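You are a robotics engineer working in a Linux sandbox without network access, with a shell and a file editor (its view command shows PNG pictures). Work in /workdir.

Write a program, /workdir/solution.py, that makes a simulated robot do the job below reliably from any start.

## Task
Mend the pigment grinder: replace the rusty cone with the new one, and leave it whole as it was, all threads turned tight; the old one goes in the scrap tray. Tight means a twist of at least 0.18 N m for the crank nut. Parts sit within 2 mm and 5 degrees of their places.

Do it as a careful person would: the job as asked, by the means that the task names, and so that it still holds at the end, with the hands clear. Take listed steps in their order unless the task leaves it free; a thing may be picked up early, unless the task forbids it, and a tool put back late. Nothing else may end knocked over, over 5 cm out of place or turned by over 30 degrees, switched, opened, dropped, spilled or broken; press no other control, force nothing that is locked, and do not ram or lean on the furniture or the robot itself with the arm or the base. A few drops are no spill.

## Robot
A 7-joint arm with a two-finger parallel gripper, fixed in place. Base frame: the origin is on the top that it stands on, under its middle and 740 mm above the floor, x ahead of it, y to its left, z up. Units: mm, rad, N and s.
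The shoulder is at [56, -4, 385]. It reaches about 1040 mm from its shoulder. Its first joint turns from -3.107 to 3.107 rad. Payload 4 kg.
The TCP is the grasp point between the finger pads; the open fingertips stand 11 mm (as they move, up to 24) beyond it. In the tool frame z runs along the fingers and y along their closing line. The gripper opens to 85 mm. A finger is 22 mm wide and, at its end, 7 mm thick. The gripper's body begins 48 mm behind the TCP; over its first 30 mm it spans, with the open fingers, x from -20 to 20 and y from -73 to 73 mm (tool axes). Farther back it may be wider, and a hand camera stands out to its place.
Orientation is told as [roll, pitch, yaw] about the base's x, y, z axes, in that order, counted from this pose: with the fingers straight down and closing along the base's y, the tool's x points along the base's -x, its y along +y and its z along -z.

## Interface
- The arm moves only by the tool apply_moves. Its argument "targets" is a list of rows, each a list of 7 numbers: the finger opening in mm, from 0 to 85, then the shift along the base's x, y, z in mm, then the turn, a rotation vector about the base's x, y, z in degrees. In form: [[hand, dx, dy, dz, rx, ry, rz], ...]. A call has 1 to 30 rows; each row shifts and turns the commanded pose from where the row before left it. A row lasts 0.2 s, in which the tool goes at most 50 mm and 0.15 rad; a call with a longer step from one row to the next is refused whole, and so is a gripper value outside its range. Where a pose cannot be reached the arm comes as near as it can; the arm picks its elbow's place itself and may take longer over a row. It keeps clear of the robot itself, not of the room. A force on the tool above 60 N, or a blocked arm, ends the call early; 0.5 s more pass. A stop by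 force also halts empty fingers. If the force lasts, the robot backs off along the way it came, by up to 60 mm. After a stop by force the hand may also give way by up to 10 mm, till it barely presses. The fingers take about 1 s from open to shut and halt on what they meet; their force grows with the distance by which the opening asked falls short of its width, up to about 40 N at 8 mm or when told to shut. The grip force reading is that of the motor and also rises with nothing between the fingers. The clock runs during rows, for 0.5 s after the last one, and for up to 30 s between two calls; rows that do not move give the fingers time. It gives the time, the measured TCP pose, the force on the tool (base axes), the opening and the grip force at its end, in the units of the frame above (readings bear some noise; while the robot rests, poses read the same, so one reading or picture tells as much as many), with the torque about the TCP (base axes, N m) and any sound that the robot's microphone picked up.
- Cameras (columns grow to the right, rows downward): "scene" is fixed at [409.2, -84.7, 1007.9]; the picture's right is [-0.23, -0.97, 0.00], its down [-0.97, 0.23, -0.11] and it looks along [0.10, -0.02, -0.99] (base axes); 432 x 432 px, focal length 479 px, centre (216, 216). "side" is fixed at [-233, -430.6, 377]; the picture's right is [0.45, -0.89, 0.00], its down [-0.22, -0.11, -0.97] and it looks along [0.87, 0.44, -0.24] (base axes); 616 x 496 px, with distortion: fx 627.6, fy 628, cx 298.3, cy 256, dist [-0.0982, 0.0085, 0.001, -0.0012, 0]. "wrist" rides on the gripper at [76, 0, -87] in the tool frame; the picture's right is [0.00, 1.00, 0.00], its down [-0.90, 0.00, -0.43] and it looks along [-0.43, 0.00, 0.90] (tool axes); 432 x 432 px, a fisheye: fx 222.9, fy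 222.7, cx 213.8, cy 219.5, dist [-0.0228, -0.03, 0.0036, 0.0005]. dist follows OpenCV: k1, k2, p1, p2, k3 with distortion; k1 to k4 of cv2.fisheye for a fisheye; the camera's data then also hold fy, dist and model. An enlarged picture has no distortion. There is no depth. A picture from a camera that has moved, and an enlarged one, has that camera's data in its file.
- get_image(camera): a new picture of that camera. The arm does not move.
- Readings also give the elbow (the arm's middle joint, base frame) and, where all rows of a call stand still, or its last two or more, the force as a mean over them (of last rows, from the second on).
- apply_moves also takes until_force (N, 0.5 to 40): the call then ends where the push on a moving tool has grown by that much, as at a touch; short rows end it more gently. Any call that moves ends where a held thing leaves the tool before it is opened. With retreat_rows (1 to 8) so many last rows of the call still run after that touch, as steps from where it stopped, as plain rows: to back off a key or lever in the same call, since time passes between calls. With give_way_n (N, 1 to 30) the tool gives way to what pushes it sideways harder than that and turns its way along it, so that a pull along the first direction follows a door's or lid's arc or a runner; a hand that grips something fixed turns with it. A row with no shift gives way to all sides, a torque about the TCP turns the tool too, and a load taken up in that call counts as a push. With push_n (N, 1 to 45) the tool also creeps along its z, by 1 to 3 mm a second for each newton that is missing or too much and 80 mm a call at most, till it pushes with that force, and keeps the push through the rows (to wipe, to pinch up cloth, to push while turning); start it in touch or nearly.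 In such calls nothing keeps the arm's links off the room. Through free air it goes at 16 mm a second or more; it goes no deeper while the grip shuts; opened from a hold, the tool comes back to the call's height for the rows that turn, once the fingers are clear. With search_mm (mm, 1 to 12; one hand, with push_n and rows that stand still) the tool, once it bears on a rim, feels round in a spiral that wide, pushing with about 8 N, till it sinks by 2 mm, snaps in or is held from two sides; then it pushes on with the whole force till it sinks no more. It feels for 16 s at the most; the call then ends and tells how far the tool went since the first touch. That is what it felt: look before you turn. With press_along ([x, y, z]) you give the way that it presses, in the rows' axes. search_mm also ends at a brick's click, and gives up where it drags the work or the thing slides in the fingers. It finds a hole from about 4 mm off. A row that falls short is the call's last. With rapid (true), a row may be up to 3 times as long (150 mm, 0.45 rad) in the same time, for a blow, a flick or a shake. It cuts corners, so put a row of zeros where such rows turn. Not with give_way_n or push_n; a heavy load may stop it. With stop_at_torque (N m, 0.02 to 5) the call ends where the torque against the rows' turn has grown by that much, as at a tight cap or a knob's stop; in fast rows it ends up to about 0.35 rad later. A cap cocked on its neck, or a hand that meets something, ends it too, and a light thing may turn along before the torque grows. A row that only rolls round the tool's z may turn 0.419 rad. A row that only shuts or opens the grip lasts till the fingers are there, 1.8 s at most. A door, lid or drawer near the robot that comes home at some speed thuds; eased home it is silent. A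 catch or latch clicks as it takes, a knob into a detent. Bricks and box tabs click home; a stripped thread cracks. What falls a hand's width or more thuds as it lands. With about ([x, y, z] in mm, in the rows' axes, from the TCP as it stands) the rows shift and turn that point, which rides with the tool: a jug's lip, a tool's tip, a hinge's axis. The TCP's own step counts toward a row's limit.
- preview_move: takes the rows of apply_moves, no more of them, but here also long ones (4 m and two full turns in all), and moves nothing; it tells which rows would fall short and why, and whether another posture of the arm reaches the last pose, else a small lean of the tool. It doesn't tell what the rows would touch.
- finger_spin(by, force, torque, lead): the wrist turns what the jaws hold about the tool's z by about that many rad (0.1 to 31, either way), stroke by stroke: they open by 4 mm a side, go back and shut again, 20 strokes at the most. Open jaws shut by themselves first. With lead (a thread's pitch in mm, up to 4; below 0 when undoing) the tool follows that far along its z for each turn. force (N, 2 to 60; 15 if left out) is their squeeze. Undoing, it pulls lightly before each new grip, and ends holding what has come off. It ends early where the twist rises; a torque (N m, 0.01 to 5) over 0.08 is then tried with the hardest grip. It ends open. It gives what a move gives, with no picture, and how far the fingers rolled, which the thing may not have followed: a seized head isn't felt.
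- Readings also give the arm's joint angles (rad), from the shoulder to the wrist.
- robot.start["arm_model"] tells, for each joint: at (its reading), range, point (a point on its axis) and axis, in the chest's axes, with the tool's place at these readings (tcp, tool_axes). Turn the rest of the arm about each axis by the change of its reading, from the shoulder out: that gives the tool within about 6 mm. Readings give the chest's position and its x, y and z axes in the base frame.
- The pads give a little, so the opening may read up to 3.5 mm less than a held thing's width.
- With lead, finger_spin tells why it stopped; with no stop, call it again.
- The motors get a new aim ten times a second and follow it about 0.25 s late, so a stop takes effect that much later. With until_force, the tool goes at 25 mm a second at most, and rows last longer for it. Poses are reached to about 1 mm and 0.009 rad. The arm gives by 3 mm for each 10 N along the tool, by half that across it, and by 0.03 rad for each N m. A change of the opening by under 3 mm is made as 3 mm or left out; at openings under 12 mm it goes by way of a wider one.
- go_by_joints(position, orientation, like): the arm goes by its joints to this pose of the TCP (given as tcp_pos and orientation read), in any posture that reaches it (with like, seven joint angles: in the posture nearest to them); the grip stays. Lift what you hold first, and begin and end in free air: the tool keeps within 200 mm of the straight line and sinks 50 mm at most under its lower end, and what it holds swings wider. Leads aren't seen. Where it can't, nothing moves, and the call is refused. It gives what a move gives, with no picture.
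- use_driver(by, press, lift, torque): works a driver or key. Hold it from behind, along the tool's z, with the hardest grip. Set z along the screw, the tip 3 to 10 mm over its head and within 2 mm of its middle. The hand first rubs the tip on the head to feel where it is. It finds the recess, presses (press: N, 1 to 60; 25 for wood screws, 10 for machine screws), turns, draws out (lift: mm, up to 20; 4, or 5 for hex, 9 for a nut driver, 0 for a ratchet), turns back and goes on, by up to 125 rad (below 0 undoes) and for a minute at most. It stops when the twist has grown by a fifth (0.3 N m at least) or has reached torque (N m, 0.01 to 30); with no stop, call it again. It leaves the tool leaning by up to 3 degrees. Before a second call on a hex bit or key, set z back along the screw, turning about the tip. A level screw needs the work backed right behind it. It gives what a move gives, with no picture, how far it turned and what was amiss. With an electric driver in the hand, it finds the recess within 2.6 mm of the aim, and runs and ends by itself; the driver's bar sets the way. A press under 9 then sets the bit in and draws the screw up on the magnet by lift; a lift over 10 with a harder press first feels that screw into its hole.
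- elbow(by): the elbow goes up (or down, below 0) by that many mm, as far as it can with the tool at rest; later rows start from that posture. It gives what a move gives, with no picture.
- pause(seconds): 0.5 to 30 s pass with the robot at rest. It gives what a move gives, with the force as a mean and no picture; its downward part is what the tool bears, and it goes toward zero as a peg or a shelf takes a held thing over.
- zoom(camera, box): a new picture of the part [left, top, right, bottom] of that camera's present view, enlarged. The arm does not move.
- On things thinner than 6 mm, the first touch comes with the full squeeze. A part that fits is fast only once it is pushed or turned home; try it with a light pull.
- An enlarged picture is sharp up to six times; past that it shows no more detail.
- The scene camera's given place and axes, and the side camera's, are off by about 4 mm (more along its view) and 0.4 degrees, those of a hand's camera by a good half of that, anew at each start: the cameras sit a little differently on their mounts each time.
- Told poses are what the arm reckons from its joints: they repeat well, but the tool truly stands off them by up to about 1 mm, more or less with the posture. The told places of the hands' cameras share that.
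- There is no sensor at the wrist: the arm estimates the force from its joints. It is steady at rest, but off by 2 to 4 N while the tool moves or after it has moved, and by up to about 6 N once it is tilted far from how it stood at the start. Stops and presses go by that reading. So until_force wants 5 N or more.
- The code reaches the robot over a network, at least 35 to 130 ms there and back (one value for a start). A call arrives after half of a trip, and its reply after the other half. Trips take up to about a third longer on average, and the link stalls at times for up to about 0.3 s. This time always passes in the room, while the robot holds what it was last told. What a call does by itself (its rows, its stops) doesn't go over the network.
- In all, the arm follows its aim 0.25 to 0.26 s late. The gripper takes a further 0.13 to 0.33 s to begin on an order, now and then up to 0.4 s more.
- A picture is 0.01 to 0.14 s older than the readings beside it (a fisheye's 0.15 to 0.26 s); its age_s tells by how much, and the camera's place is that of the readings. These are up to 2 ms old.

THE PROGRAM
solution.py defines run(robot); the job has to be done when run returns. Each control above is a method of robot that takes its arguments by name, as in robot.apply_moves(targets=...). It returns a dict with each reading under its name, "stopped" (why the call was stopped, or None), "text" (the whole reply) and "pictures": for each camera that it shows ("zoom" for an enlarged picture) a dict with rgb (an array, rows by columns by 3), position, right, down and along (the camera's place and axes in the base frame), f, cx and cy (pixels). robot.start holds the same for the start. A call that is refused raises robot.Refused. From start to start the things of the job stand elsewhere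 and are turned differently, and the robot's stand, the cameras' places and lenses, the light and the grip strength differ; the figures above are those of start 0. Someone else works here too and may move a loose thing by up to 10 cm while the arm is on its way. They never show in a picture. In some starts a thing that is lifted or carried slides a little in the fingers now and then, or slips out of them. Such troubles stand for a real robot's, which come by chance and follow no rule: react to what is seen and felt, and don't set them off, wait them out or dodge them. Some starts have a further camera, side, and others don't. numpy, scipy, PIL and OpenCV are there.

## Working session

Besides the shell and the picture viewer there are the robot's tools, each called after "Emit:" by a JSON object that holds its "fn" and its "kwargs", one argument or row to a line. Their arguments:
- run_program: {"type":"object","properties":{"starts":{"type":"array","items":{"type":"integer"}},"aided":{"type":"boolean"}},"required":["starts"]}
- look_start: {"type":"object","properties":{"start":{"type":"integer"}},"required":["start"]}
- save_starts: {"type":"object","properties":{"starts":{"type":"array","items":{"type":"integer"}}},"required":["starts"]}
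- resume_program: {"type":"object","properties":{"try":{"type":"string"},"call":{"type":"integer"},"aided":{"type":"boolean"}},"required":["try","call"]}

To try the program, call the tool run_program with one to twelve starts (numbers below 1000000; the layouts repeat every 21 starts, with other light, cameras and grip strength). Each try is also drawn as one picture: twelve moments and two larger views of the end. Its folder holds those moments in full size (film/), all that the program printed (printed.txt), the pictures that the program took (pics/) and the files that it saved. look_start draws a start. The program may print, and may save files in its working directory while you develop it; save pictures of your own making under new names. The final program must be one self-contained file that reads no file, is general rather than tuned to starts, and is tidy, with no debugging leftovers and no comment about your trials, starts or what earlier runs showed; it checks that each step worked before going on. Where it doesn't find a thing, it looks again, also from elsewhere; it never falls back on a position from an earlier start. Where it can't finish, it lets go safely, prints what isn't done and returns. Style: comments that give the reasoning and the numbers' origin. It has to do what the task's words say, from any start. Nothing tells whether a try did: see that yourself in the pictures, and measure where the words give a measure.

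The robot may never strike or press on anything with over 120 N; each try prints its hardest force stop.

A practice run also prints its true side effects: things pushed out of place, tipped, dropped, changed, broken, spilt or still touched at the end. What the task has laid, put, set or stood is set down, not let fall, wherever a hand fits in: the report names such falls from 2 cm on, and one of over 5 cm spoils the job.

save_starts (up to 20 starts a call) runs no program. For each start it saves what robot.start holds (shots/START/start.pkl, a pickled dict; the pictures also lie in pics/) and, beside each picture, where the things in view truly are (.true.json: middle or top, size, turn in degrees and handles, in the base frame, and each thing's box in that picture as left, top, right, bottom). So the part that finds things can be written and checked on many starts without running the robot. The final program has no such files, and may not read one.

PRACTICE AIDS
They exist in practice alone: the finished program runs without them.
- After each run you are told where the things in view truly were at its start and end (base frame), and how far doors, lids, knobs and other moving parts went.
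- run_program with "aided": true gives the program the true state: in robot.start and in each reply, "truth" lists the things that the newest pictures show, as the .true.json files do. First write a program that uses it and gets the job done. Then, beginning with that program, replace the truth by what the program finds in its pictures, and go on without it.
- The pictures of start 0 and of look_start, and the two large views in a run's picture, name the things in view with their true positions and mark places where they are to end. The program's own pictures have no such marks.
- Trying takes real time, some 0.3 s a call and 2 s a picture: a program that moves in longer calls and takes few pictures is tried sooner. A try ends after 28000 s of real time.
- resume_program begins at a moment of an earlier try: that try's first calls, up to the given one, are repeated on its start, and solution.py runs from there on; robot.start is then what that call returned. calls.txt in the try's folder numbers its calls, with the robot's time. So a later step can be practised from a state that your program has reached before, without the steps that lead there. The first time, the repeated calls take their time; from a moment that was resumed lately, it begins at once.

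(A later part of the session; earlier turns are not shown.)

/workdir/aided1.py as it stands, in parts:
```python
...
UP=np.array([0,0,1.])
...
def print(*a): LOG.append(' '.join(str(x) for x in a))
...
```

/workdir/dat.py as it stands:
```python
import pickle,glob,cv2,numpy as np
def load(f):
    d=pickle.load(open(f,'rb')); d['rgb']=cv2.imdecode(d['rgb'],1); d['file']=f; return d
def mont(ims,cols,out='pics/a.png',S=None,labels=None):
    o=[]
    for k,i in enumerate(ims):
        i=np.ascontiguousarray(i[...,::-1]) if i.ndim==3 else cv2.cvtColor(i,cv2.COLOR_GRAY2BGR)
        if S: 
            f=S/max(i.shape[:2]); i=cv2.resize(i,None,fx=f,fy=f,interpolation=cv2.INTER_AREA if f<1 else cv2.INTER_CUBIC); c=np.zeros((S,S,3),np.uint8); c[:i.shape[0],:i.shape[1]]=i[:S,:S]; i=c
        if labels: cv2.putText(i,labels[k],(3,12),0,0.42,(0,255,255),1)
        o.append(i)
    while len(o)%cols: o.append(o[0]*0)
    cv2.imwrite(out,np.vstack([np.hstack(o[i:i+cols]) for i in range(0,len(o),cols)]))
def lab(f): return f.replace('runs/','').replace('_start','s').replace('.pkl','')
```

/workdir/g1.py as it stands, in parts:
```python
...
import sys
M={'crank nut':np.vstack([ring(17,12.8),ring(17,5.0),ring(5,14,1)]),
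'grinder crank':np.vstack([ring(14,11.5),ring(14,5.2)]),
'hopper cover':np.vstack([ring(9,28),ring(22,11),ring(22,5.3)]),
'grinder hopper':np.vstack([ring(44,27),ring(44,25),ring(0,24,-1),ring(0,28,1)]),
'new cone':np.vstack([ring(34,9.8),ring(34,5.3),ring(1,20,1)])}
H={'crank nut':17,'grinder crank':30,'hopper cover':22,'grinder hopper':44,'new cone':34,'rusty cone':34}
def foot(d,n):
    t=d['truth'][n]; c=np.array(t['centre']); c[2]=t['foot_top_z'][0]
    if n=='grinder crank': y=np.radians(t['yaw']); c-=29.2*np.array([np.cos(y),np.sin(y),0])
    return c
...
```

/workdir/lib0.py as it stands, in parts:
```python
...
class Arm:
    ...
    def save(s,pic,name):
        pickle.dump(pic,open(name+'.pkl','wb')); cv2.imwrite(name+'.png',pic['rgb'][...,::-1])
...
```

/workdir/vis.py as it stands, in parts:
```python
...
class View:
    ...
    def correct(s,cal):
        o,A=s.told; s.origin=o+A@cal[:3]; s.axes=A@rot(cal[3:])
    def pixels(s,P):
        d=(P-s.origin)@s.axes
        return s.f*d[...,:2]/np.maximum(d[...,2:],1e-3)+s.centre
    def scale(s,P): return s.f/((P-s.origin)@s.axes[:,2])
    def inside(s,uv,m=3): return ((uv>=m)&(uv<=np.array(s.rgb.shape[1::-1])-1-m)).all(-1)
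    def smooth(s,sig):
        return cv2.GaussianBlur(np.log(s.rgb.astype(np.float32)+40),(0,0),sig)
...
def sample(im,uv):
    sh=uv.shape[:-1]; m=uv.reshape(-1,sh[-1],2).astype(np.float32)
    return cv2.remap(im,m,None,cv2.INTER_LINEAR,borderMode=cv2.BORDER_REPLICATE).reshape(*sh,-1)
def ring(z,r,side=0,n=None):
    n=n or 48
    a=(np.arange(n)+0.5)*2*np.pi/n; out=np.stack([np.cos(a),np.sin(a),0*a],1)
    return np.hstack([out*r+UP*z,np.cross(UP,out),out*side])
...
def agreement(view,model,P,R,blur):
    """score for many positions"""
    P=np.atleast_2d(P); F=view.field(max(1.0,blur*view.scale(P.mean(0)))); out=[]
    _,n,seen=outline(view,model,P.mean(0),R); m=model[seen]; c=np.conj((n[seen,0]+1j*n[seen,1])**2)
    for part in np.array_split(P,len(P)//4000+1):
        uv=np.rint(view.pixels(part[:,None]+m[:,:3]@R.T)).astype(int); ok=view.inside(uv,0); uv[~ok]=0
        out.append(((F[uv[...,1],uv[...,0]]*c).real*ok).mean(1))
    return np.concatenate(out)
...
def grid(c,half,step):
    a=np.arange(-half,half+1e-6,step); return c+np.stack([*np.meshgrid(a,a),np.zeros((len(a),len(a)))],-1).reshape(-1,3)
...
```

View /workdir/pics/a.png

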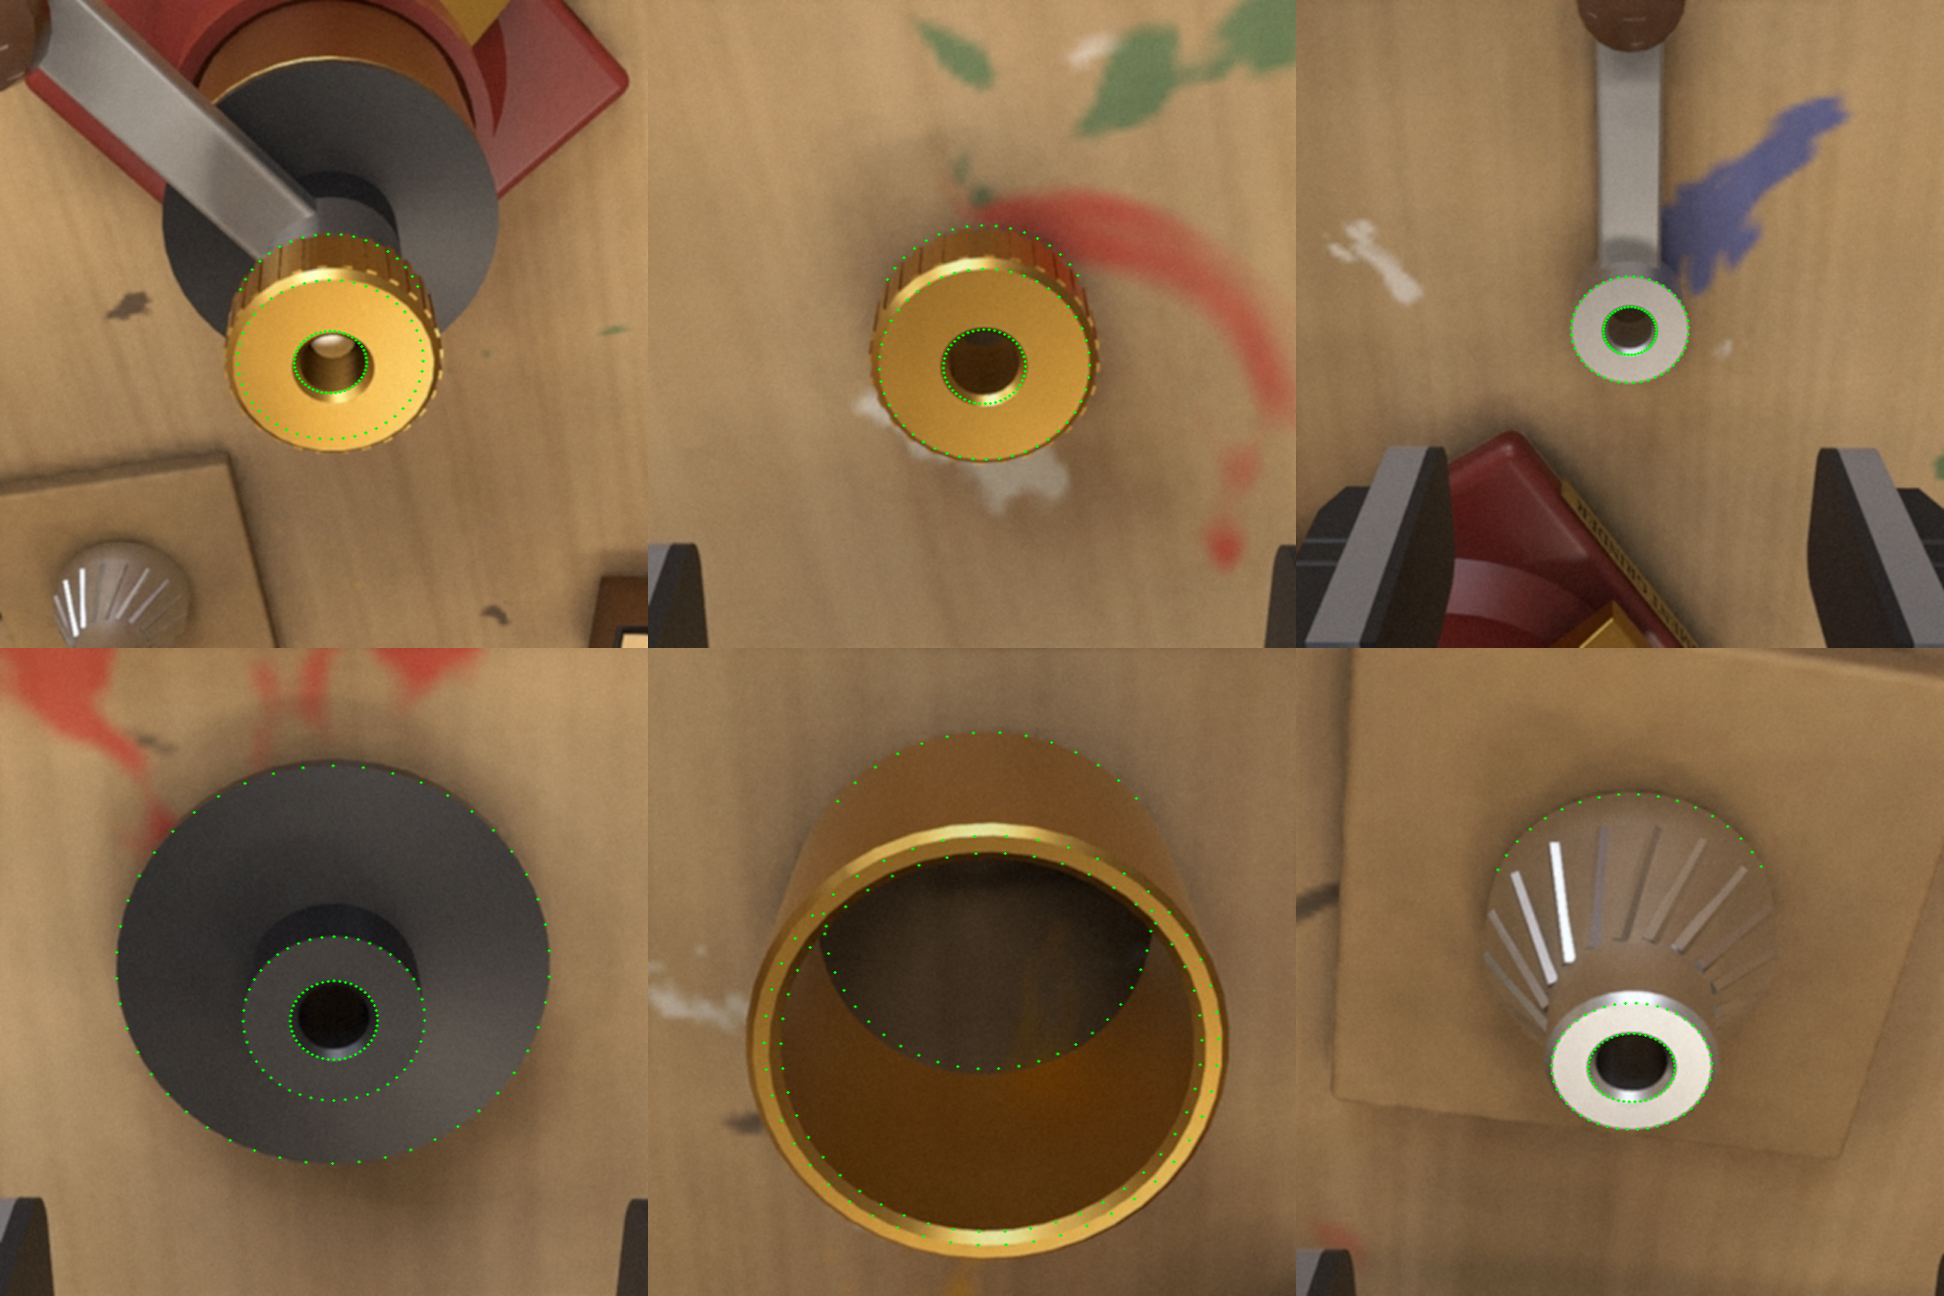

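```bash
cd /workdir && cat > g2.py <<'EOF'
from g1 import *
M['crank nut']=np.vstack([ring(17,13.3),ring(17,5.3)])
M['hopper cover']=np.vstack([ring(22,11.3),ring(22,5.4),ring(9,28.4)])
M['new cone']=np.vstack([ring(34,10),ring(34,5.4)])
M['rusty cone']=M['new cone']
M['grinder hopper']=np.vstack([ring(44,27),ring(44,25),ring(0,24,-1)])
runs=sorted(glob.glob('runs/00[89]_start*'))
ims=[]
for n,tag,rm,z0,z1 in (('crank nut','nut',18,-3,21),('grinder crank','crank',18,-3,21),('hopper cover','cover',32,-3,26),('grinder hopper','hopper',32,-3,48),('new cone','cone',24,-3,38),('rusty cone','cone',24,-3,38)):
    rs=np.arange(2,rm,0.1); zs=np.arange(z1,z0,-0.1); acc=np.zeros((2,len(zs),len(rs))); cnt=0
    for r in runs:
        for f in sorted(glob.glob(r+f'/d*_near_{tag}.pkl')+glob.glob(r+f'/d*_laid_{tag}.pkl')):
            d=load(f)
            if n not in d['truth'] or d['truth'][n]['tilt']>1: continue
            v=View(d); c=foot(d,n)
            if not v.inside(v.pixels(c),60) or c[2]>40: continue
            P=grid(c,5,0.4); s=agreement(v,M[n],P,np.eye(3),0.4); p=P[s.argmax()]
            if s.max()<0.4: continue
            q,Q=fit([v],M[n],p,np.eye(3),[3,3,0.01],[1e-4]*3); cnt+=1
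            im=v.smooth(0.8); g=np.sqrt((cv2.Sobel(im,-1,1,0)**2+cv2.Sobel(im,-1,0,1)**2).sum(2))/8; g=(g/(g+0.08)).astype(np.float32)
            a0=np.arctan2(*(v.origin-q)[1::-1])
            for k in (0,1):
                for a in a0+k*np.pi+np.linspace(-1.6,1.6,25):
                    X=q+rs[None,:,None]*np.array([np.cos(a),np.sin(a),0])+zs[:,None,None]*UP
                    acc[k]+=sample(g,v.pixels(X))[...,0]
    acc/=cnt*25; print(n,cnt)
    np.save(f'pics/rz_{n[:3]}{tag}.npy',acc)
    from scipy.signal import find_peaks
    for k in (0,1):
        A=acc[k]; mx=(A==ndimage.maximum_filter(A,size=(15,7)))&(A>0.17)
        print(' near' if k==0 else ' far ',[(round(rs[j],1),round(zs[i],1),round(A[i,j],2)) for i,j in zip(*np.nonzero(mx))].__repr__().replace('np.float64',''))
    im=np.clip(np.dstack([acc[0],acc[1],acc[1]*0])*500,0,255).astype(np.uint8); ims.append(im)
mont(ims,3,S=620)
EOF
python g2.py
```

```text
crank nut 21
 near [((5.3), (17.0), (0.8)), ((12.9), (16.8), (0.59)), ((14.0), (15.9), (0.6)), ((2.0), (14.0), (0.34)), ((2.1), (9.1), (0.69)), ((14.1), (6.4), (0.49)), ((11.9), (-0.7), (0.46)), ((7.9), (-0.9), (0.42)), ((7.2), (-2.9), (0.42))]
 far  [((2.1), (21.0), (0.64)), ((3.4), (21.0), (0.62)), ((5.3), (17.0), (0.67)), ((13.7), (16.3), (0.65)), ((4.3), (15.9), (0.76)), ((2.5), (5.3), (0.58)), ((2.0), (2.2), (0.51)), ((11.6), (0.1), (0.31)), ((13.3), (-2.9), (0.34)), ((14.6), (-2.9), (0.31))]
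grinder crank 21
 near [((2.0), (21.0), (0.49)), ((16.7), (19.7), (0.2)), ((11.1), (13.8), (0.7)), ((5.1), (13.7), (0.84)), ((2.0), (13.0), (0.34)), ((13.1), (10.4), (0.25)), ((2.7), (7.6), (0.77)), ((2.0), (5.8), (0.75)), ((12.7), (5.5), (0.25)), ((10.7), (5.0), (0.32)), ((11.0), (0.5), (0.28)), ((17.9), (-1.2), (0.18)), ((4.7), (-2.9), (0.32)), ((7.8), (-2.9), (0.33)), ((12.4), (-2.9), (0.34))]
 far  [((2.0), (17.8), (0.72)), ((11.1), (13.7), (0.69)), ((5.3), (13.3), (0.67)), ((4.2), (12.7), (0.77)), ((5.0), (10.7), (0.76)), ((3.1), (3.3), (0.65)), ((10.1), (-0.1), (0.41)), ((2.0), (-0.2), (0.6))]
hopper cover 20
 near [((5.3), (21.6), (0.71)), ((11.0), (21.4), (0.56)), ((4.4), (19.3), (0.7)), ((2.0), (13.4), (0.62)), ((10.9), (10.3), (0.48)), ((6.0), (8.0), (0.32)), ((27.8), (6.3), (0.47)), ((2.0), (-2.3), (0.41))]
 far  [((2.0), (25.9), (0.63)), ((18.1), (25.7), (0.23)), ((19.8), (22.8), (0.24)), ((11.0), (21.4), (0.28)), ((5.4), (21.2), (0.56)), ((4.3), (20.5), (0.72)), ((27.7), (8.6), (0.45)), ((2.0), (6.9), (0.47)), ((11.0), (5.9), (0.36)), ((11.7), (1.1), (0.32)), ((8.4), (0.9), (0.27)), ((13.7), (0.6), (0.28)), ((6.0), (-2.8), (0.32)), ((15.0), (-2.9), (0.26))]
grinder hopper 20
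 near [((2.0), (48.0), (0.26)), ((4.8), (48.0), (0.2)), ((26.4), (48.0), (0.5)), ((6.1), (46.8), (0.19)), ((8.5), (46.4), (0.17)), ((9.5), (46.1), (0.17)), ((8.7), (44.4), (0.17)), ((27.0), (44.2), (0.57)), ((16.1), (43.7), (0.19)), ((24.9), (43.6), (0.59)), ((9.1), (43.5), (0.17)), ((10.5), (42.7), (0.17)), ((13.1), (42.5), (0.17)), ((19.7), (42.4), (0.21)), ((27.7), (42.1), (0.49)), ((11.2), (41.4), (0.17)), ((20.4), (41.0), (0.21)), ((15.3), (39.2), (0.19)), ((25.3), (38.4), (0.46)), ((18.7), (38.1), (0.22)), ((15.2), (36.7), (0.2)), ((19.5), (36.6), (0.22)), ((25.9), (36.1), (0.44)), ((22.4), (35.4), (0.43)), ((25.3), (34.4), (0.44)), ((18.1), (34.0), (0.23)), ((15.4), (32.2), (0.21)), ((17.2), (31.6), (0.22)), ((21.1), (31.4), (0.41)), ((12.9), (29.8), (0.17)), ((12.4), (28.2), (0.17)), ((20.0), (28.2), (0.4)), ((21.7), (27.4), (0.41)), ((28.9), (27.1), (0.21)), ((13.8), (26.4), (0.19)), ((19.2), (25.8), (0.4)), ((12.4), (25.5), (0.18)), ((29.0), (25.3), (0.21)), ((21.0), (24.7), (0.41)), ((18.6), (24.0), (0.4)), ((14.8), (23.3), (0.2)), ((20.2), (22.3), (0.41)), ((21.5), (22.2), (0.43)), ((29.0), (21.4), (0.21)), ((27.4), (21.3), (0.22)), ((17.5), (20.7), (0.36)), ((17.0), (19.2), (0.36)), ((20.5), (18.6), (0.43)), ((16.7), (18.4), (0.36)), ((9.6), (18.0), (0.17)), ((27.0), (17.8), (0.22)), ((28.7), (17.8), (0.21)), ((11.9), (17.2), (0.19)), ((18.3), (16.3), (0.37)), ((8.8), (16.1), (0.17)), ((26.7), (15.7), (0.22)), ((6.2), (14.6), (0.17)), ((15.4), (14.5), (0.36)), ((17.4), (13.6), (0.37)), ((24.7), (13.5), (0.23)), ((7.8), (13.0), (0.18)), ((26.3), (12.1), (0.22)), ((16.7), (11.4), (0.37)), ((4.9), (10.7), (0.18)), ((17.8), (10.6), (0.38)), ((6.7), (9.4), (0.17)), ((6.2), (8.7), (0.18)), ((13.0), (7.3), (0.36)), ((25.5), (7.1), (0.21)), ((4.9), (6.6), (0.18)), ((16.5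), (6.6), (0.39)), ((8.2), (5.8), (0.2)), ((25.1), (4.8), (0.21)), ((12.2), (4.6), (0.36)), ((14.6), (4.6), (0.37)), ((4.6), (3.8), (0.18)), ((11.7), (3.0), (0.36)), ((2.0), (2.9), (0.2)), ((4.3), (2.6), (0.18)), ((13.9), (2.5), (0.37)), ((24.4), (1.1), (0.21)), ((13.4), (0.8), (0.37)), ((27.8), (0.4), (0.31)), ((3.4), (-0.3), (0.18)), ((21.7), (-0.6), (0.23)), ((10.0), (-2.0), (0.37)), ((12.3), (-2.6), (0.38)), ((3.2), (-2.9), (0.19)), ((13.9), (-2.9), (0.39)), ((20.9), (-2.9), (0.23)), ((23.2), (-2.9), (0.2))]
 far  [((24.2), (48.0), (0.45)), ((2.0), (45.2), (0.31)), ((25.0), (43.9), (0.54)), ((27.0), (43.7), (0.58)), ((23.8), (42.7), (0.55)), ((25.4), (39.9), (0.5)), ((5.1), (39.0), (0.26)), ((28.5), (38.3), (0.46)), ((6.2), (36.5), (0.26)), ((28.4), (35.2), (0.47)), ((28.9), (34.5), (0.47)), ((8.3), (32.1), (0.25)), ((13.9), (30.5), (0.17)), ((9.5), (30.0), (0.25)), ((10.4), (28.6), (0.25)), ((16.3), (27.2), (0.17)), ((11.1), (26.8), (0.25)), ((26.3), (25.7), (0.19)), ((26.3), (24.2), (0.18)), ((12.7), (23.6), (0.26)), ((26.1), (21.5), (0.19)), ((29.5), (20.6), (0.23)), ((14.7), (19.7), (0.27)), ((27.9), (19.4), (0.2)), ((26.1), (19.2), (0.18)), ((31.3), (18.6), (0.25)), ((27.8), (18.3), (0.2)), ((26.0), (18.2), (0.18)), ((15.6), (18.0), (0.28)), ((31.4), (17.8), (0.25)), ((29.6), (17.7), (0.24)), ((25.9), (16.5), (0.18)), ((27.8), (16.1), (0.2)), ((31.7), (15.3), (0.24)), ((29.7), (15.2), (0.23)), ((27.7), (13.8), (0.21)), ((25.4), (12.7), (0.18)), ((27.6), (11.8), (0.2)), ((29.6), (11.5), (0.22)), ((25.4), (11.4), (0.18)), ((29.5), (9.3), (0.22)), ((24.8), (9.2), (0.19)), ((29.4), (7.0), (0.22)), ((27.0), (6.0), (0.21)), ((31.9), (5.6), (0.2)), ((29.3), (5.5), (0.22)), ((26.7), (4.5), (0.21)), ((3.0), (4.1), (0.18)), ((31.4), (3.4), (0.19)), ((31.9), (3.1), (0.19)),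 ((17.0), (2.7), (0.17)), ((18.4), (2.7), (0.17)), ((26.5), (2.3), (0.21)), ((29.1), (2.0), (0.22)), ((4.0), (1.8), (0.18)), ((23.5), (1.3), (0.5)), ((29.0), (1.1), (0.22)), ((31.9), (0.7), (0.19)), ((17.8), (0.6), (0.17)), ((28.8), (-0.8), (0.22)), ((31.0), (-1.4), (0.2)), ((5.4), (-2.3), (0.18)), ((27.8), (-2.8), (0.21)), ((2.0), (-2.9), (0.19)), ((18.1), (-2.9), (0.17)), ((21.8), (-2.9), (0.21)), ((31.1), (-2.9), (0.2)), ((31.9), (-2.9), (0.2))]
new cone 6
 near [((2.0), (38.0), (0.4)), ((8.8), (38.0), (0.22)), ((21.8), (38.0), (0.19)), ((23.9), (38.0), (0.2)), ((14.0), (37.9), (0.24)), ((21.0), (37.9), (0.2)), ((23.2), (37.8), (0.2)), ((18.6), (37.6), (0.19)), ((16.0), (36.2), (0.2)), ((19.8), (36.2), (0.22)), ((21.8), (35.5), (0.21)), ((23.1), (34.6), (0.19)), ((5.4), (34.1), (0.72)), ((21.5), (34.1), (0.21)), ((20.7), (34.0), (0.21)), ((9.7), (33.8), (0.61)), ((18.7), (33.5), (0.22)), ((18.3), (33.4), (0.22)), ((15.8), (33.3), (0.23)), ((17.5), (33.3), (0.22)), ((19.3), (33.0), (0.23)), ((4.5), (32.6), (0.71)), ((22.3), (32.6), (0.2)), ((10.5), (32.4), (0.5)), ((16.1), (31.9), (0.24)), ((19.0), (31.8), (0.22)), ((9.8), (31.3), (0.49)), ((13.6), (31.3), (0.23)), ((23.4), (31.1), (0.19)), ((20.2), (30.9), (0.22)), ((18.0), (30.3), (0.24)), ((15.8), (29.5), (0.26)), ((22.5), (29.4), (0.19)), ((19.4), (29.1), (0.23)), ((20.5), (28.7), (0.22)), ((22.9), (28.7), (0.19)), ((14.0), (28.6), (0.28)), ((23.6), (28.4), (0.19)), ((16.9), (28.2), (0.25)), ((23.1), (27.2), (0.19)), ((21.1), (27.1), (0.21)), ((14.5), (26.5), (0.3)), ((15.7), (26.4), (0.28)), ((2.0), (25.4), (0.35)), ((12.8), (25.2), (0.36)), ((16.8), (24.9), (0.27)), ((19.7), (24.8), (0.24)), ((23.9), (24.7), (0.18)), ((15.8), (24.4), (0.27)), ((23.9), (23.4), (0.18)), ((2.0), (23.1), (0.41)), ((20.6), (23.0), (0.23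)), ((20.0), (22.6), (0.23)), ((3.5), (22.1), (0.28)), ((16.9), (21.7), (0.26)), ((10.9), (21.6), (0.41)), ((6.3), (20.6), (0.23)), ((17.5), (20.6), (0.26)), ((23.9), (19.6), (0.18)), ((20.4), (18.9), (0.24)), ((21.6), (18.6), (0.23)), ((16.5), (18.2), (0.27)), ((23.9), (18.2), (0.18)), ((18.9), (17.3), (0.24)), ((16.9), (17.1), (0.26)), ((9.7), (16.5), (0.34)), ((16.3), (16.1), (0.27)), ((23.1), (16.0), (0.19)), ((11.8), (15.9), (0.34)), ((15.2), (15.9), (0.27)), ((8.8), (15.6), (0.32)), ((19.3), (15.4), (0.24)), ((10.9), (15.3), (0.33)), ((15.6), (14.6), (0.27)), ((9.7), (14.4), (0.33)), ((13.9), (14.3), (0.29)), ((18.9), (14.3), (0.23)), ((20.2), (13.9), (0.22)), ((16.1), (13.8), (0.26)), ((22.4), (13.6), (0.19)), ((5.6), (13.3), (0.26)), ((17.8), (13.2), (0.25)), ((17.3), (12.8), (0.25)), ((22.1), (12.0), (0.19)), ((12.8), (11.9), (0.28)), ((8.5), (11.6), (0.32)), ((20.1), (11.5), (0.22)), ((18.9), (11.4), (0.25)), ((9.3), (11.1), (0.31)), ((10.4), (11.0), (0.31)), ((2.0), (10.6), (0.32)), ((3.6), (10.2), (0.3)), ((15.4), (10.0), (0.29)), ((17.7), (9.9), (0.25)), ((7.5), (9.8), (0.31)), ((22.7), (9.8), (0.2)), ((14.5), (9.3), (0.27)), ((4.7), (9.2), (0.27)), ((2.0), (8.7), (0.32)), ((9.6), (8.1), (0.3)), ((5.9), (7.2), (0.27)), ((4.6), (6.4), (0.26)), ((11.6), (6.4), (0.28)), ((19.1), (6.0), (0.22)), ((20.3), (5.6), (0.24)), ((9.0), (5.3), (0.3)), ((12.5), (5.2), (0.28)), ((14.7), (4.9), (0.25)), ((15.6), (4.8), (0.24)), ((17.4), (4.7), (0.25)), ((13.1), (4.5), (0.28)), ((16.0), (4.4), (0.24)), ((13.6), (4.3), (0.28)), ((19.1), (3.8), (0.25)), ((7.9), (3.5), (0.26)), ((16.6), (3.5), (0.24)), ((6.4), (3.1), (0.25)), ((2.0), (2.4), (0.21)), ((8.9), (2.4), (0.26)), ((18.5), (2.3), (0.25)), ((20.5), (1.8), (0.26)), ((5.3), (1.6), (0.24)), ((12.5), (1.3), (0.28)), ((8.9),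 (1.1), (0.26)), ((3.1), (0.8), (0.23)), ((17.6), (0.6), (0.24)), ((10.2), (0.3), (0.26)), ((20.3), (-0.0), (0.27)), ((19.0), (-0.5), (0.25)), ((14.7), (-0.6), (0.26)), ((2.0), (-0.9), (0.21)), ((6.7), (-1.3), (0.23)), ((11.6), (-1.5), (0.24)), ((18.5), (-1.5), (0.25)), ((14.8), (-1.6), (0.26)), ((13.3), (-2.7), (0.24)), ((3.1), (-2.9), (0.25)), ((15.4), (-2.9), (0.26)), ((18.3), (-2.9), (0.25)), ((18.9), (-2.9), (0.25))]
 far  [((9.7), (34.0), (0.69)), ((5.4), (33.9), (0.59)), ((4.4), (32.8), (0.78)), ((2.1), (26.8), (0.37)), ((9.4), (25.9), (0.35)), ((13.8), (25.4), (0.27)), ((4.1), (24.6), (0.34)), ((12.3), (24.5), (0.29)), ((8.6), (24.2), (0.33)), ((10.9), (24.1), (0.35)), ((19.8), (23.2), (0.17)), ((5.4), (23.0), (0.33)), ((9.3), (22.5), (0.33)), ((19.3), (22.3), (0.18)), ((14.3), (22.1), (0.29)), ((11.3), (21.8), (0.37)), ((13.3), (21.7), (0.29)), ((4.1), (21.6), (0.31)), ((2.2), (20.9), (0.35)), ((7.6), (20.8), (0.3)), ((21.0), (20.6), (0.17)), ((5.5), (19.7), (0.29)), ((16.7), (19.6), (0.27)), ((14.9), (19.3), (0.29)), ((8.7), (19.2), (0.29)), ((2.0), (19.0), (0.39)), ((11.5), (18.4), (0.38)), ((14.8), (17.4), (0.28)), ((17.2), (17.2), (0.26)), ((7.7), (16.9), (0.26)), ((8.2), (15.9), (0.27)), ((18.3), (15.7), (0.25)), ((12.9), (15.2), (0.37)), ((20.8), (14.7), (0.2)), ((11.8), (14.6), (0.34)), ((5.9), (14.3), (0.25)), ((9.9), (13.4), (0.32)), ((19.9), (13.3), (0.25)), ((17.2), (13.2), (0.26)), ((18.0), (12.6), (0.26)), ((15.5), (12.4), (0.31)), ((8.5), (11.3), (0.27)), ((21.5), (11.0), (0.25)), ((11.9), (10.9), (0.36)), ((7.2), (10.8), (0.28)), ((14.5), (10.7), (0.34)), ((5.2), (10.6), (0.27)), ((13.2), (10.0), (0.32)), ((5.6), (9.8), (0.27)), ((10.6), (9.8), (0.32)), ((19.1), (9.7), (0.28)), ((14.1), (8.2), (0.31)), ((7.3), (7.5), (0.31)), ((9.0), (7.5), (0.29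)), ((12.7), (7.4), (0.36)), ((14.7), (6.8), (0.31)), ((2.0), (6.6), (0.27)), ((15.9), (6.3), (0.34)), ((4.5), (5.4), (0.25)), ((16.3), (5.4), (0.34)), ((17.8), (5.3), (0.31)), ((11.6), (5.0), (0.33)), ((3.4), (4.6), (0.3)), ((19.8), (4.4), (0.29)), ((13.4), (4.1), (0.32)), ((9.8), (4.0), (0.32)), ((20.3), (3.9), (0.29)), ((2.0), (2.8), (0.36)), ((8.7), (2.5), (0.28)), ((4.3), (2.4), (0.29)), ((8.2), (2.3), (0.28)), ((4.3), (1.4), (0.28)), ((16.3), (1.2), (0.29)), ((17.9), (1.0), (0.31)), ((19.6), (0.9), (0.32)), ((23.7), (0.9), (0.23)), ((6.5), (0.7), (0.27)), ((9.1), (0.4), (0.29)), ((3.0), (0.1), (0.32)), ((14.4), (-0.0), (0.31)), ((12.5), (-0.4), (0.33)), ((4.4), (-0.8), (0.29)), ((6.7), (-0.8), (0.27)), ((10.1), (-0.8), (0.3)), ((22.0), (-1.1), (0.28)), ((17.4), (-1.8), (0.29)), ((22.4), (-1.8), (0.28)), ((5.2), (-2.3), (0.3)), ((10.4), (-2.6), (0.3)), ((17.3), (-2.8), (0.29)), ((6.2), (-2.9), (0.29)), ((8.7), (-2.9), (0.29)), ((13.7), (-2.9), (0.33)), ((14.8), (-2.9), (0.32)), ((22.8), (-2.9), (0.28))]
rusty cone 10
 near [((21.8), (38.0), (0.2)), ((14.9), (37.1), (0.32)), ((21.9), (36.2), (0.2)), ((16.9), (34.8), (0.27)), ((10.3), (34.4), (0.43)), ((14.0), (34.2), (0.35)), ((4.2), (33.9), (0.75)), ((21.6), (31.7), (0.22)), ((13.0), (31.3), (0.34)), ((15.7), (30.7), (0.29)), ((15.8), (28.1), (0.29)), ((2.0), (27.7), (0.64)), ((17.9), (27.2), (0.28)), ((16.3), (26.4), (0.29)), ((15.0), (24.2), (0.26)), ((10.6), (24.0), (0.41)), ((6.4), (23.9), (0.24)), ((8.3), (23.9), (0.24)), ((10.2), (22.3), (0.4)), ((17.9), (22.3), (0.29)), ((5.6), (22.0), (0.24)), ((13.8), (21.8), (0.26)), ((13.1), (21.0), (0.27)), ((18.3), (19.0), (0.3)), ((2.4), (18.7), (0.19)), ((12.6), (18.5), (0.27)), ((15.6), (18.4), (0.25)), ((16.4), (18.3), (0.25)), ((14.3), (18.2), (0.24)), ((6.3), (17.2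), (0.23)), ((15.2), (15.8), (0.24)), ((9.8), (15.1), (0.31)), ((15.7), (14.7), (0.24)), ((11.7), (14.4), (0.27)), ((14.8), (13.3), (0.23)), ((2.0), (13.2), (0.27)), ((3.4), (12.3), (0.22)), ((15.2), (12.2), (0.23)), ((9.4), (12.0), (0.28)), ((3.2), (11.3), (0.22)), ((12.4), (10.2), (0.25)), ((8.5), (9.4), (0.28)), ((13.8), (8.6), (0.23)), ((9.3), (7.9), (0.28)), ((14.9), (7.9), (0.22)), ((7.0), (7.7), (0.28)), ((6.5), (5.8), (0.28)), ((13.2), (5.8), (0.23)), ((13.6), (4.9), (0.23)), ((11.9), (4.1), (0.24)), ((19.2), (3.8), (0.5)), ((5.9), (3.1), (0.29)), ((11.0), (2.5), (0.24)), ((5.7), (2.2), (0.29)), ((10.2), (0.2), (0.23)), ((2.0), (0.1), (0.33)), ((9.3), (-0.3), (0.23)), ((10.2), (-1.1), (0.23)), ((8.4), (-2.7), (0.23)), ((9.3), (-2.9), (0.23))]
 far  [((13.8), (38.0), (0.18)), ((14.8), (38.0), (0.18)), ((15.2), (36.7), (0.18)), ((9.9), (34.6), (0.55)), ((4.2), (33.8), (0.65)), ((4.5), (30.0), (0.65)), ((3.3), (24.7), (0.44)), ((2.0), (21.4), (0.55)), ((8.7), (19.9), (0.37)), ((10.8), (15.6), (0.38)), ((5.5), (13.4), (0.37)), ((10.3), (13.2), (0.37)), ((18.8), (12.1), (0.47)), ((12.2), (11.8), (0.37)), ((11.0), (10.2), (0.36)), ((3.8), (9.7), (0.26)), ((2.3), (8.2), (0.25)), ((14.0), (6.9), (0.34)), ((9.1), (5.7), (0.36)), ((2.0), (5.3), (0.26)), ((16.6), (3.6), (0.33)), ((9.8), (3.4), (0.36)), ((12.2), (3.4), (0.35)), ((10.6), (2.4), (0.35)), ((11.4), (0.6), (0.35)), ((16.0), (-0.3), (0.34)), ((20.9), (-0.4), (0.37)), ((9.1), (-1.3), (0.27)), ((6.3), (-1.5), (0.28)), ((17.9), (-2.6), (0.31)), ((2.0), (-2.9), (0.25)), ((5.5), (-2.9), (0.28)), ((9.3), (-2.9), (0.26)), ((13.3), (-2.9), (0.36)), ((19.9), (-2.9), (0.36))]
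```

View /workdir/pics/a.png

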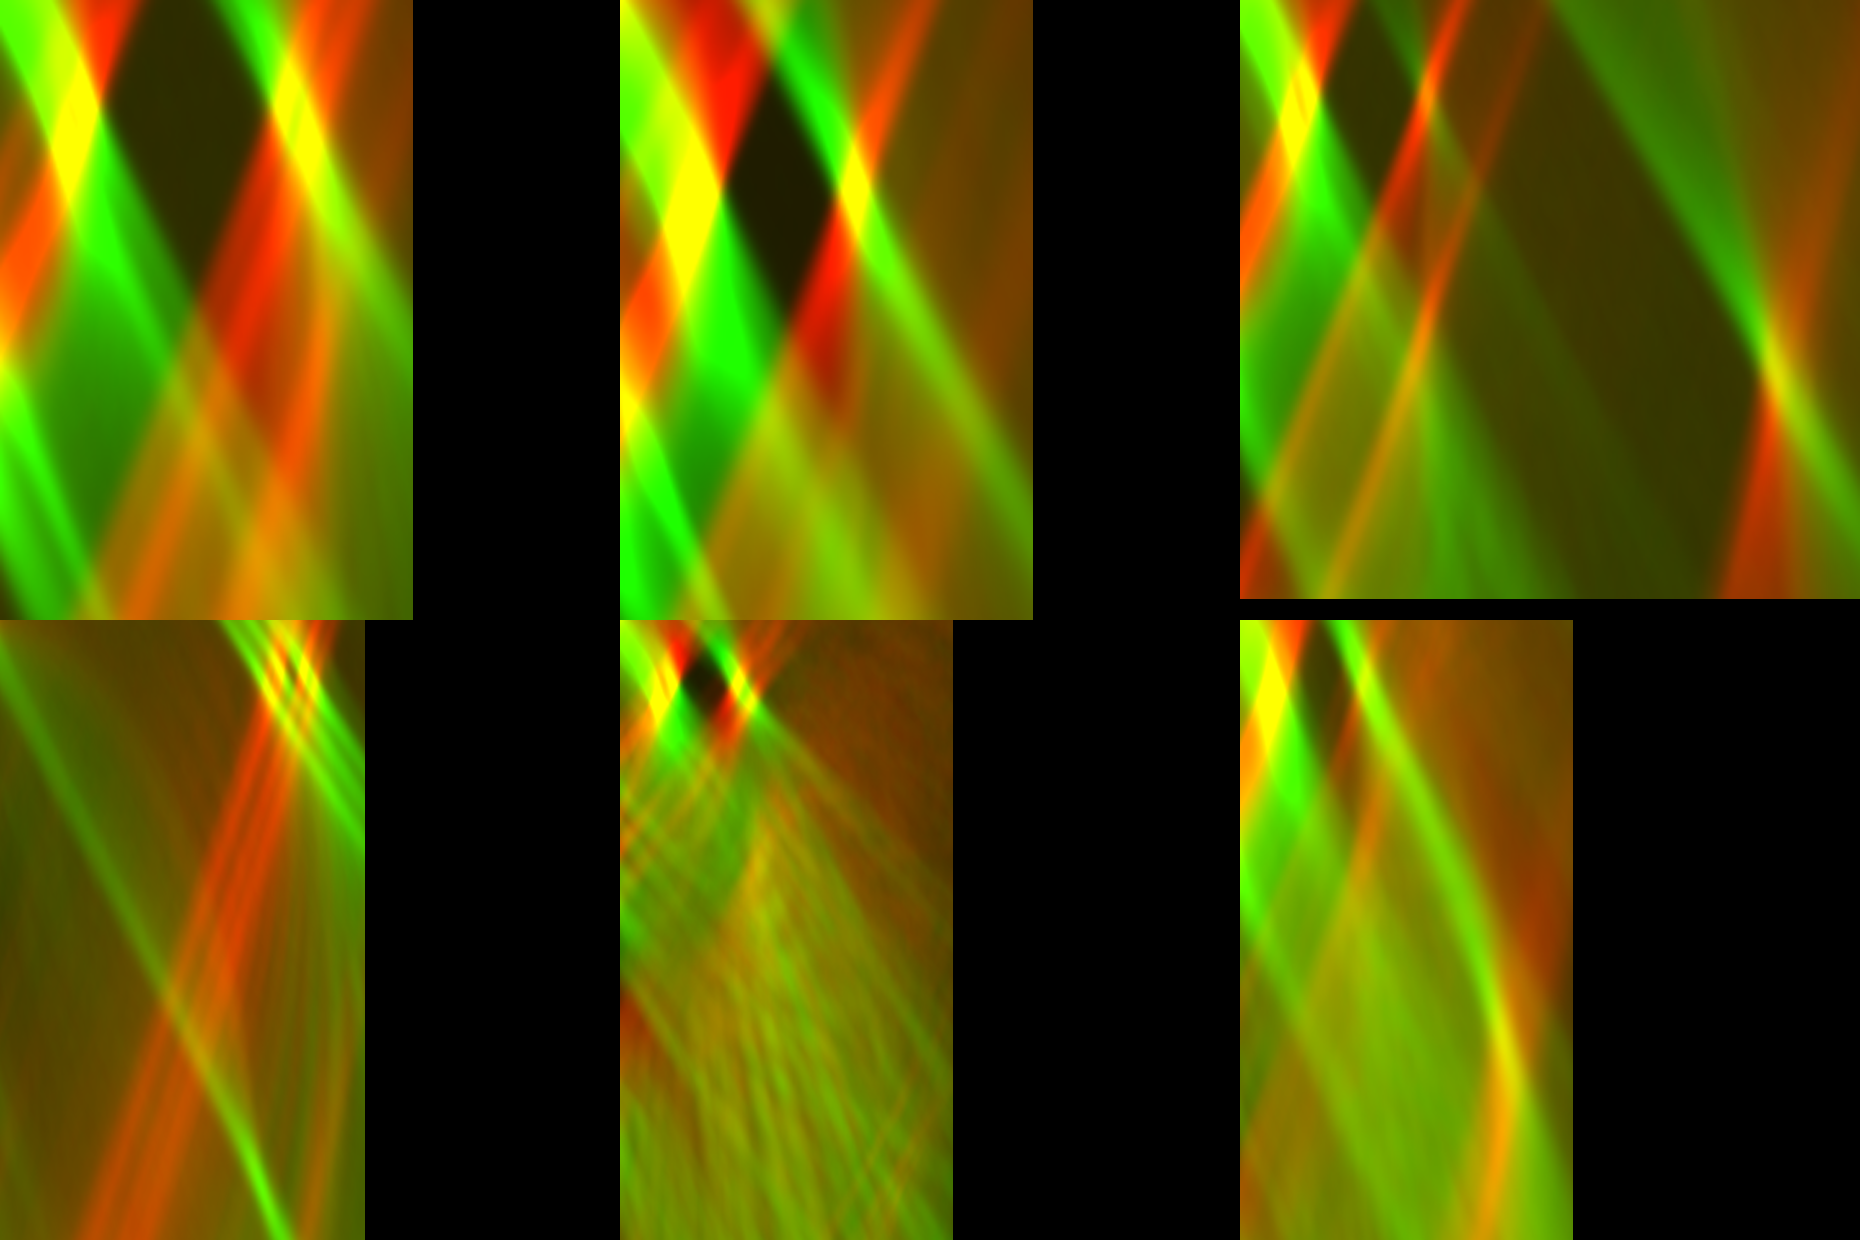

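```bash
cd /workdir && cat > g3.py <<'EOF'
from dat import *; from vis import *
I3=np.eye(3)
def bore(z): return np.vstack([ring(z,5.3,0,32),ring(z-1,4.3,-1,32)])
M={'crank nut':np.vstack([ring(17,13.0),ring(16,14.0),bore(17),ring(6,14.1,1)]),
'grinder crank':np.vstack([ring(14,11),bore(14)]),
'hopper cover':np.vstack([ring(9,28,-1,96),ring(6.5,28,1,96),ring(22,11),bore(22),ring(11,11,1)]),
'grinder hopper':np.vstack([ring(44,27),ring(44,25),ring(43,28),ring(43,24,-1),ring(1,24,-1),ring(0,28,1)]),
'new cone':np.vstack([ring(34,9.7),ring(33,10.7,1),bore(34),ring(1,20,1)]),
'rusty cone':np.vstack([ring(34,9.7),ring(33,10.7,1),bore(34),ring(2,19.7,1)])}
def foot(d,n):
    t=d['truth'][n]; c=np.array(t['centre']); c[2]=t['foot_top_z'][0]
    if n=='grinder crank': y=np.radians(t['yaw']); c-=29.2*np.array([np.cos(y),np.sin(y),0])
    return c
def locate(v,m,c,half=6,sz=0.01,R=I3):
    P=grid(c,half,0.8); p=P[agreement(v,m,P,R,0.7).argmax()]
    P=grid(p,1.5,0.25); p=P[agreement(v,m,P,R,0.2).argmax()]
    q,Q=fit([v],m,p,R,[3,3,sz],[1e-4]*3,(0.4,0.3,0.25))
    return q,agreement(v,m,q,Q,0.2)[0]
def calibrate(views,pts):
    uv=[v.pixels(p) for v,p in zip(views,pts)]; p0=np.mean(pts,0)
    sig=np.array([2,2,2.5,.004,.004,.004,10,10,0.6])
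    def res(x):
        y=x*sig; out=[x]
        for v,u in zip(views,uv):
            v.correct(y[:6]); out.append((v.pixels(p0+y[6:])-u)/v.scale(p0)/0.25)
        return np.concatenate(out)
    r=least_squares(res,np.zeros(9)); y=r.x*sig
    return y[:6],p0+y[6:],r.fun[9:]*0.25
runs=sorted(glob.glob('runs/00[89]_start*'))
if __name__=='__main__':
  CAL={}
  for r in runs:
    vs=[];ps=[];sc=[]
    for f in sorted(glob.glob(r+'/d*_scan.pkl'))[1:2]+sorted(glob.glob(r+'/d*_cal.pkl')):
        d=load(f); v=View(d); c=foot(d,'crank nut')
        if not v.inside(v.pixels(c),30): continue
        q,s=locate(v,M['crank nut'],c,8); vs.append(v); ps.append(q+17*UP); sc.append(s)
    cal,G,e=calibrate(vs,ps); CAL[r]=cal
    print(r[5:],np.round(sc,2),cal[:3].round(1),np.degrees(cal[3:]).round(2),(G-c-17*UP).round(1),abs(e).max().round(2))
  pickle.dump(CAL,open('cal.pkl','wb'))
  for n,tag in (('crank nut','nut'),('grinder crank','crank'),('hopper cover','cover'),('grinder hopper','hopper'),('new cone','cone'),('rusty cone','cone')):
    for kind in ('far','near','laid'):
      E=[];S=[];Z=[]
      for r in runs:
        for f in sorted(glob.glob(r+f'/d*_{kind}_{tag}.pkl')):
            d=load(f)
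            if n not in d['truth'] or d['truth'][n]['tilt']>1: continue
            v=View(d,CAL[r]); c=foot(d,n)
            if np.hypot(*(c-d['p'])[:2])>45 or c[2]>40: continue
            q,s=locate(v,M[n],c); E.append((q-c)@d['R']); S.append(s)
            q2,Q=fit([v],M[n],q,I3,[3,3,3],[1e-4]*3,(0.4,0.3,0.25,0.25)); Z.append(q2[2]-c[2])
      if E: E=np.array(E); print(n,kind,len(E),'mean',E.mean(0)[:2].round(2),'sd',E.std(0)[:2].round(2),'max',abs(E).max(0)[:2].round(1),'score',np.round([min(S),np.median(S)],2),'z',np.round([np.mean(Z),np.std(Z)],2))
EOF
python g3.py
```

```text
008_start0 [0.72 0.73 0.75 0.81 0.68] [-1.6 -0.1 -0.2] [ 0.02 -0.09 -0.02] [-0.1  0.3  0. ] 0.2
008_start2 [0.82 0.81 0.8  0.82 0.76] [ 0.8 -0.5  1.2] [ 0.12 -0.1  -0.1 ] [-0.1 -0.5  0. ] 0.7
009_start1 [0.83 0.77 0.68 0.72 0.72] [ 0.3  2.  -1.9] [-0.03  0.01 -0.01] [-0.  -0.4 -0.2] 0.59
009_start11 [0.8  0.79 0.83 0.75 0.68] [-1.3 -0.4  2.3] [-0.08  0.19  0.14] [ 0.4 -0.7  0.1] 0.56
009_start13 [0.76 0.74 0.68 0.64 0.67] [-3.   1.1 -0.4] [0.05 0.26 0.15] [-0.7  1.  -0.1] 0.83
009_start3 [0.82 0.73 0.64 0.62 0.6 ] [ 0.7  0.2 -2.5] [0.11 0.1  0.01] [ 0.3 -1.3 -0.2] 0.38
009_start5 [0.78 0.78 0.59 0.46 0.47] [-1.1 -0.6  4.3] [-0.13 -0.17 -0.08] [-0.3  0.2  0.2] 0.45
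009_start6 [0.83 0.8  0.72 0.84 0.74] [-0.7 -1.8 -1.4] [0.27 0.08 0.08] [-0.2 -0.7 -0. ] 0.51
009_start8 [0.81 0.71 0.47 0.42 0.42] [0.4 0.3 4.8] [-0.13  0.03  0.01] [ 0.4 -0.2  0.2] 0.69
009_start9 [0.77 0.78 0.77 0.83 0.7 ] [-2.2 -0.2 -2. ] [0.35 0.01 0.17] [ 0.1 -0.4 -0.2] 0.91
crank nut far 11 mean [1.41 0.14] sd [1.27 0.64] max [3.6 1.4] score [0.75 0.78] z [0.59 0.92]
crank nut near 11 mean [0.01 0.22] sd [1.09 0.57] max [2.6 1.3] score [0.76 0.83] z [-0.91  1.24]
crank nut laid 10 mean [-0.05  0.12] sd [0.63 0.63] max [1.3 1.1] score [0.78 0.81] z [-1.21  1.57]
grinder crank far 11 mean [0.02 0.73] sd [1.27 0.61] max [3.5 2. ] score [0.83 0.86] z [0.97 1.16]
grinder crank near 11 mean [-0.15  0.56] sd [0.58 0.57] max [1.2 1.6] score [0.88 0.92] z [0.31 1.34]
grinder crank laid 10 mean [0.17 0.21] sd [0.84 0.64] max [1.4 1.2] score [0.86 0.93] z [-0.31  1.78]
hopper cover far 10 mean [0.17 0.69] sd [0.92 0.83] max [2.4 1.8] score [0.74 0.79] z [-1.05  1.82]
hopper cover near 10 mean [0.37 0.23] sd [0.8  0.52] max [1.3 1.2] score [0.54 0.8 ] z [-0.13  1.75]
hopper cover laid 10 mean [0.13 0.31] sd [0.55 0.48] max [0.9 0.9] score [0.65 0.8 ] z [-0.97  1.96]
grinder hopper far 10 mean [0.95 0.28] sd [1.62 0.82] max [4.3 1.4] score [0.81 0.84] z [-1.23  1.42]
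grinder hopper near 10 mean [0.26 0.12] sd [1.36 0.69] max [2.8 1.2] score [0.55 0.81] z [-0.31  0.64]
grinder hopper laid 10 mean [-0.1  0.5] sd [0.94 0.78] max [2.1 1.7] score [0.64 0.86] z [-0.31  0.6 ]
new cone far 5 mean [-0.25  0.78] sd [0.41 0.16] max [0.7 1. ] score [0.76 0.78] z [-0.98  2.03]
new cone near 6 mean [0.06 0.16] sd [0.76 0.5 ] max [1.2 0.8] score [0.79 0.83] z [-1.62  1.11]
rusty cone laid 10 mean [-0.44  0.16] sd [0.62 0.55] max [1.4 1.3] score [0.63 0.69] z [-1.47  1.18]
```

```bash
cd /workdir && cat > g4.py <<'EOF'
from g3 import *
CAL=pickle.load(open('cal.pkl','rb'))
def ray3(v,m,c):
    q,s=locate(v,m,c); q,Q=fit([v],m,q,I3,[4,4,4],[1e-4]*3,(0.6,0.4,0.3,0.25,0.25)); return q,agreement(v,m,q,Q,0.2)[0]
TC={}
for r in runs:
    obs=[]
    for n,tag,h in (('crank nut','nut',15),('grinder crank','crank',14),('hopper cover','cover',14),('grinder hopper','hopper',35),('new cone','cone',30),('rusty cone','cone',30)):
        for f in sorted(sum([glob.glob(r+f'/d*_{k}_{tag}.pkl') for k in ('far','near','laid')],[])+(glob.glob(r+'/d*_cal.pkl') if tag=='nut' else [])):
            d=load(f)
            if n not in d['truth'] or d['truth'][n]['tilt']>1: continue
            v=View(d,CAL[r]); c=foot(d,n)
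            if np.hypot(*(c-d['p'])[:2])>45 or (c[2]>40 and tag!='nut'): continue
            q,s=ray3(v,M[n],c)
            if s>0.55: obs.append((v,(q+h*UP-v.origin)@v.axes,c+h*UP,f,d['R']))
    sig=np.array([2,2,2.5,.004,.004,.004])
    def res(x):
        out=[]
        for v,m,c,f,R in obs:
            v.correct(x*sig); e=(c-v.origin)@v.axes-m; u=m/np.linalg.norm(m); al=e@u
            out.append(np.r_[(e-al*u)/0.6,al/(1.0*(np.linalg.norm(m)/150)**2)])
        return np.r_[np.ravel(out),x]
    o=least_squares(res,np.zeros(6),loss='soft_l1'); TC[r]=o.x*sig; e=o.fun[:-6].reshape(-1,4)
    print(r[5:],len(obs),TC[r][:3].round(1),np.degrees(TC[r][3:]).round(2),'| self',CAL[r][:3].round(1),np.degrees(CAL[r][3:]).round(2),'rms',(np.sqrt((e**2).mean(0))*[.6,.6,.6,1]).round(2))
pickle.dump(TC,open('tcal.pkl','wb'))
EOF
python g4.py
```

```text
008_start0 18 [-1.6 -1.  -1.2] [-0.29 -0.11 -0.03] | self [-1.6 -0.1 -0.2] [ 0.02 -0.09 -0.02] rms [0.28 0.53 0.04 0.63]
008_start2 17 [ 0.6 -1.2 -0.2] [-0.17 -0.1  -0.06] | self [ 0.8 -0.5  1.2] [ 0.12 -0.1  -0.1 ] rms [0.47 0.65 0.08 0.87]
009_start1 19 [-0.   2.1 -2.5] [0.08 0.08 0.03] | self [ 0.3  2.  -1.9] [-0.03  0.01 -0.01] rms [0.59 1.23 0.19 0.82]
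009_start11 21 [-1.  -0.6  1.7] [-0.13 -0.11 -0.03] | self [-1.3 -0.4  2.3] [-0.08  0.19  0.14] rms [0.5  0.48 0.05 0.85]
009_start13 17 [-1.5  1.2 -2.7] [-0.13 -0.    0.03] | self [-3.   1.1 -0.4] [0.05 0.26 0.15] rms [0.66 0.72 0.07 1.06]
009_start3 17 [ 0.7  0.2 -3.9] [-0.09  0.   -0.01] | self [ 0.7  0.2 -2.5] [0.11 0.1  0.01] rms [0.61 0.47 0.05 0.69]
009_start5 19 [-1.6 -0.8  5. ] [-0.07 -0.24 -0.06] | self [-1.1 -0.6  4.3] [-0.13 -0.17 -0.08] rms [0.39 0.46 0.06 0.67]
009_start6 19 [-0.9 -3.8 -2.8] [-0.26 -0.05  0.  ] | self [-0.7 -1.8 -1.4] [0.27 0.08 0.08] rms [0.51 0.95 0.14 0.62]
009_start8 19 [0.8 0.7 7. ] [ 0.   -0.24 -0.11] | self [0.4 0.3 4.8] [-0.13  0.03  0.01] rms [0.55 1.3  0.15 1.  ]
009_start9 19 [-2.2 -1.  -2.8] [-0.01 -0.    0.03] | self [-2.2 -0.2 -2. ] [0.35 0.01 0.17] rms [0.52 0.74 0.11 0.59]
```

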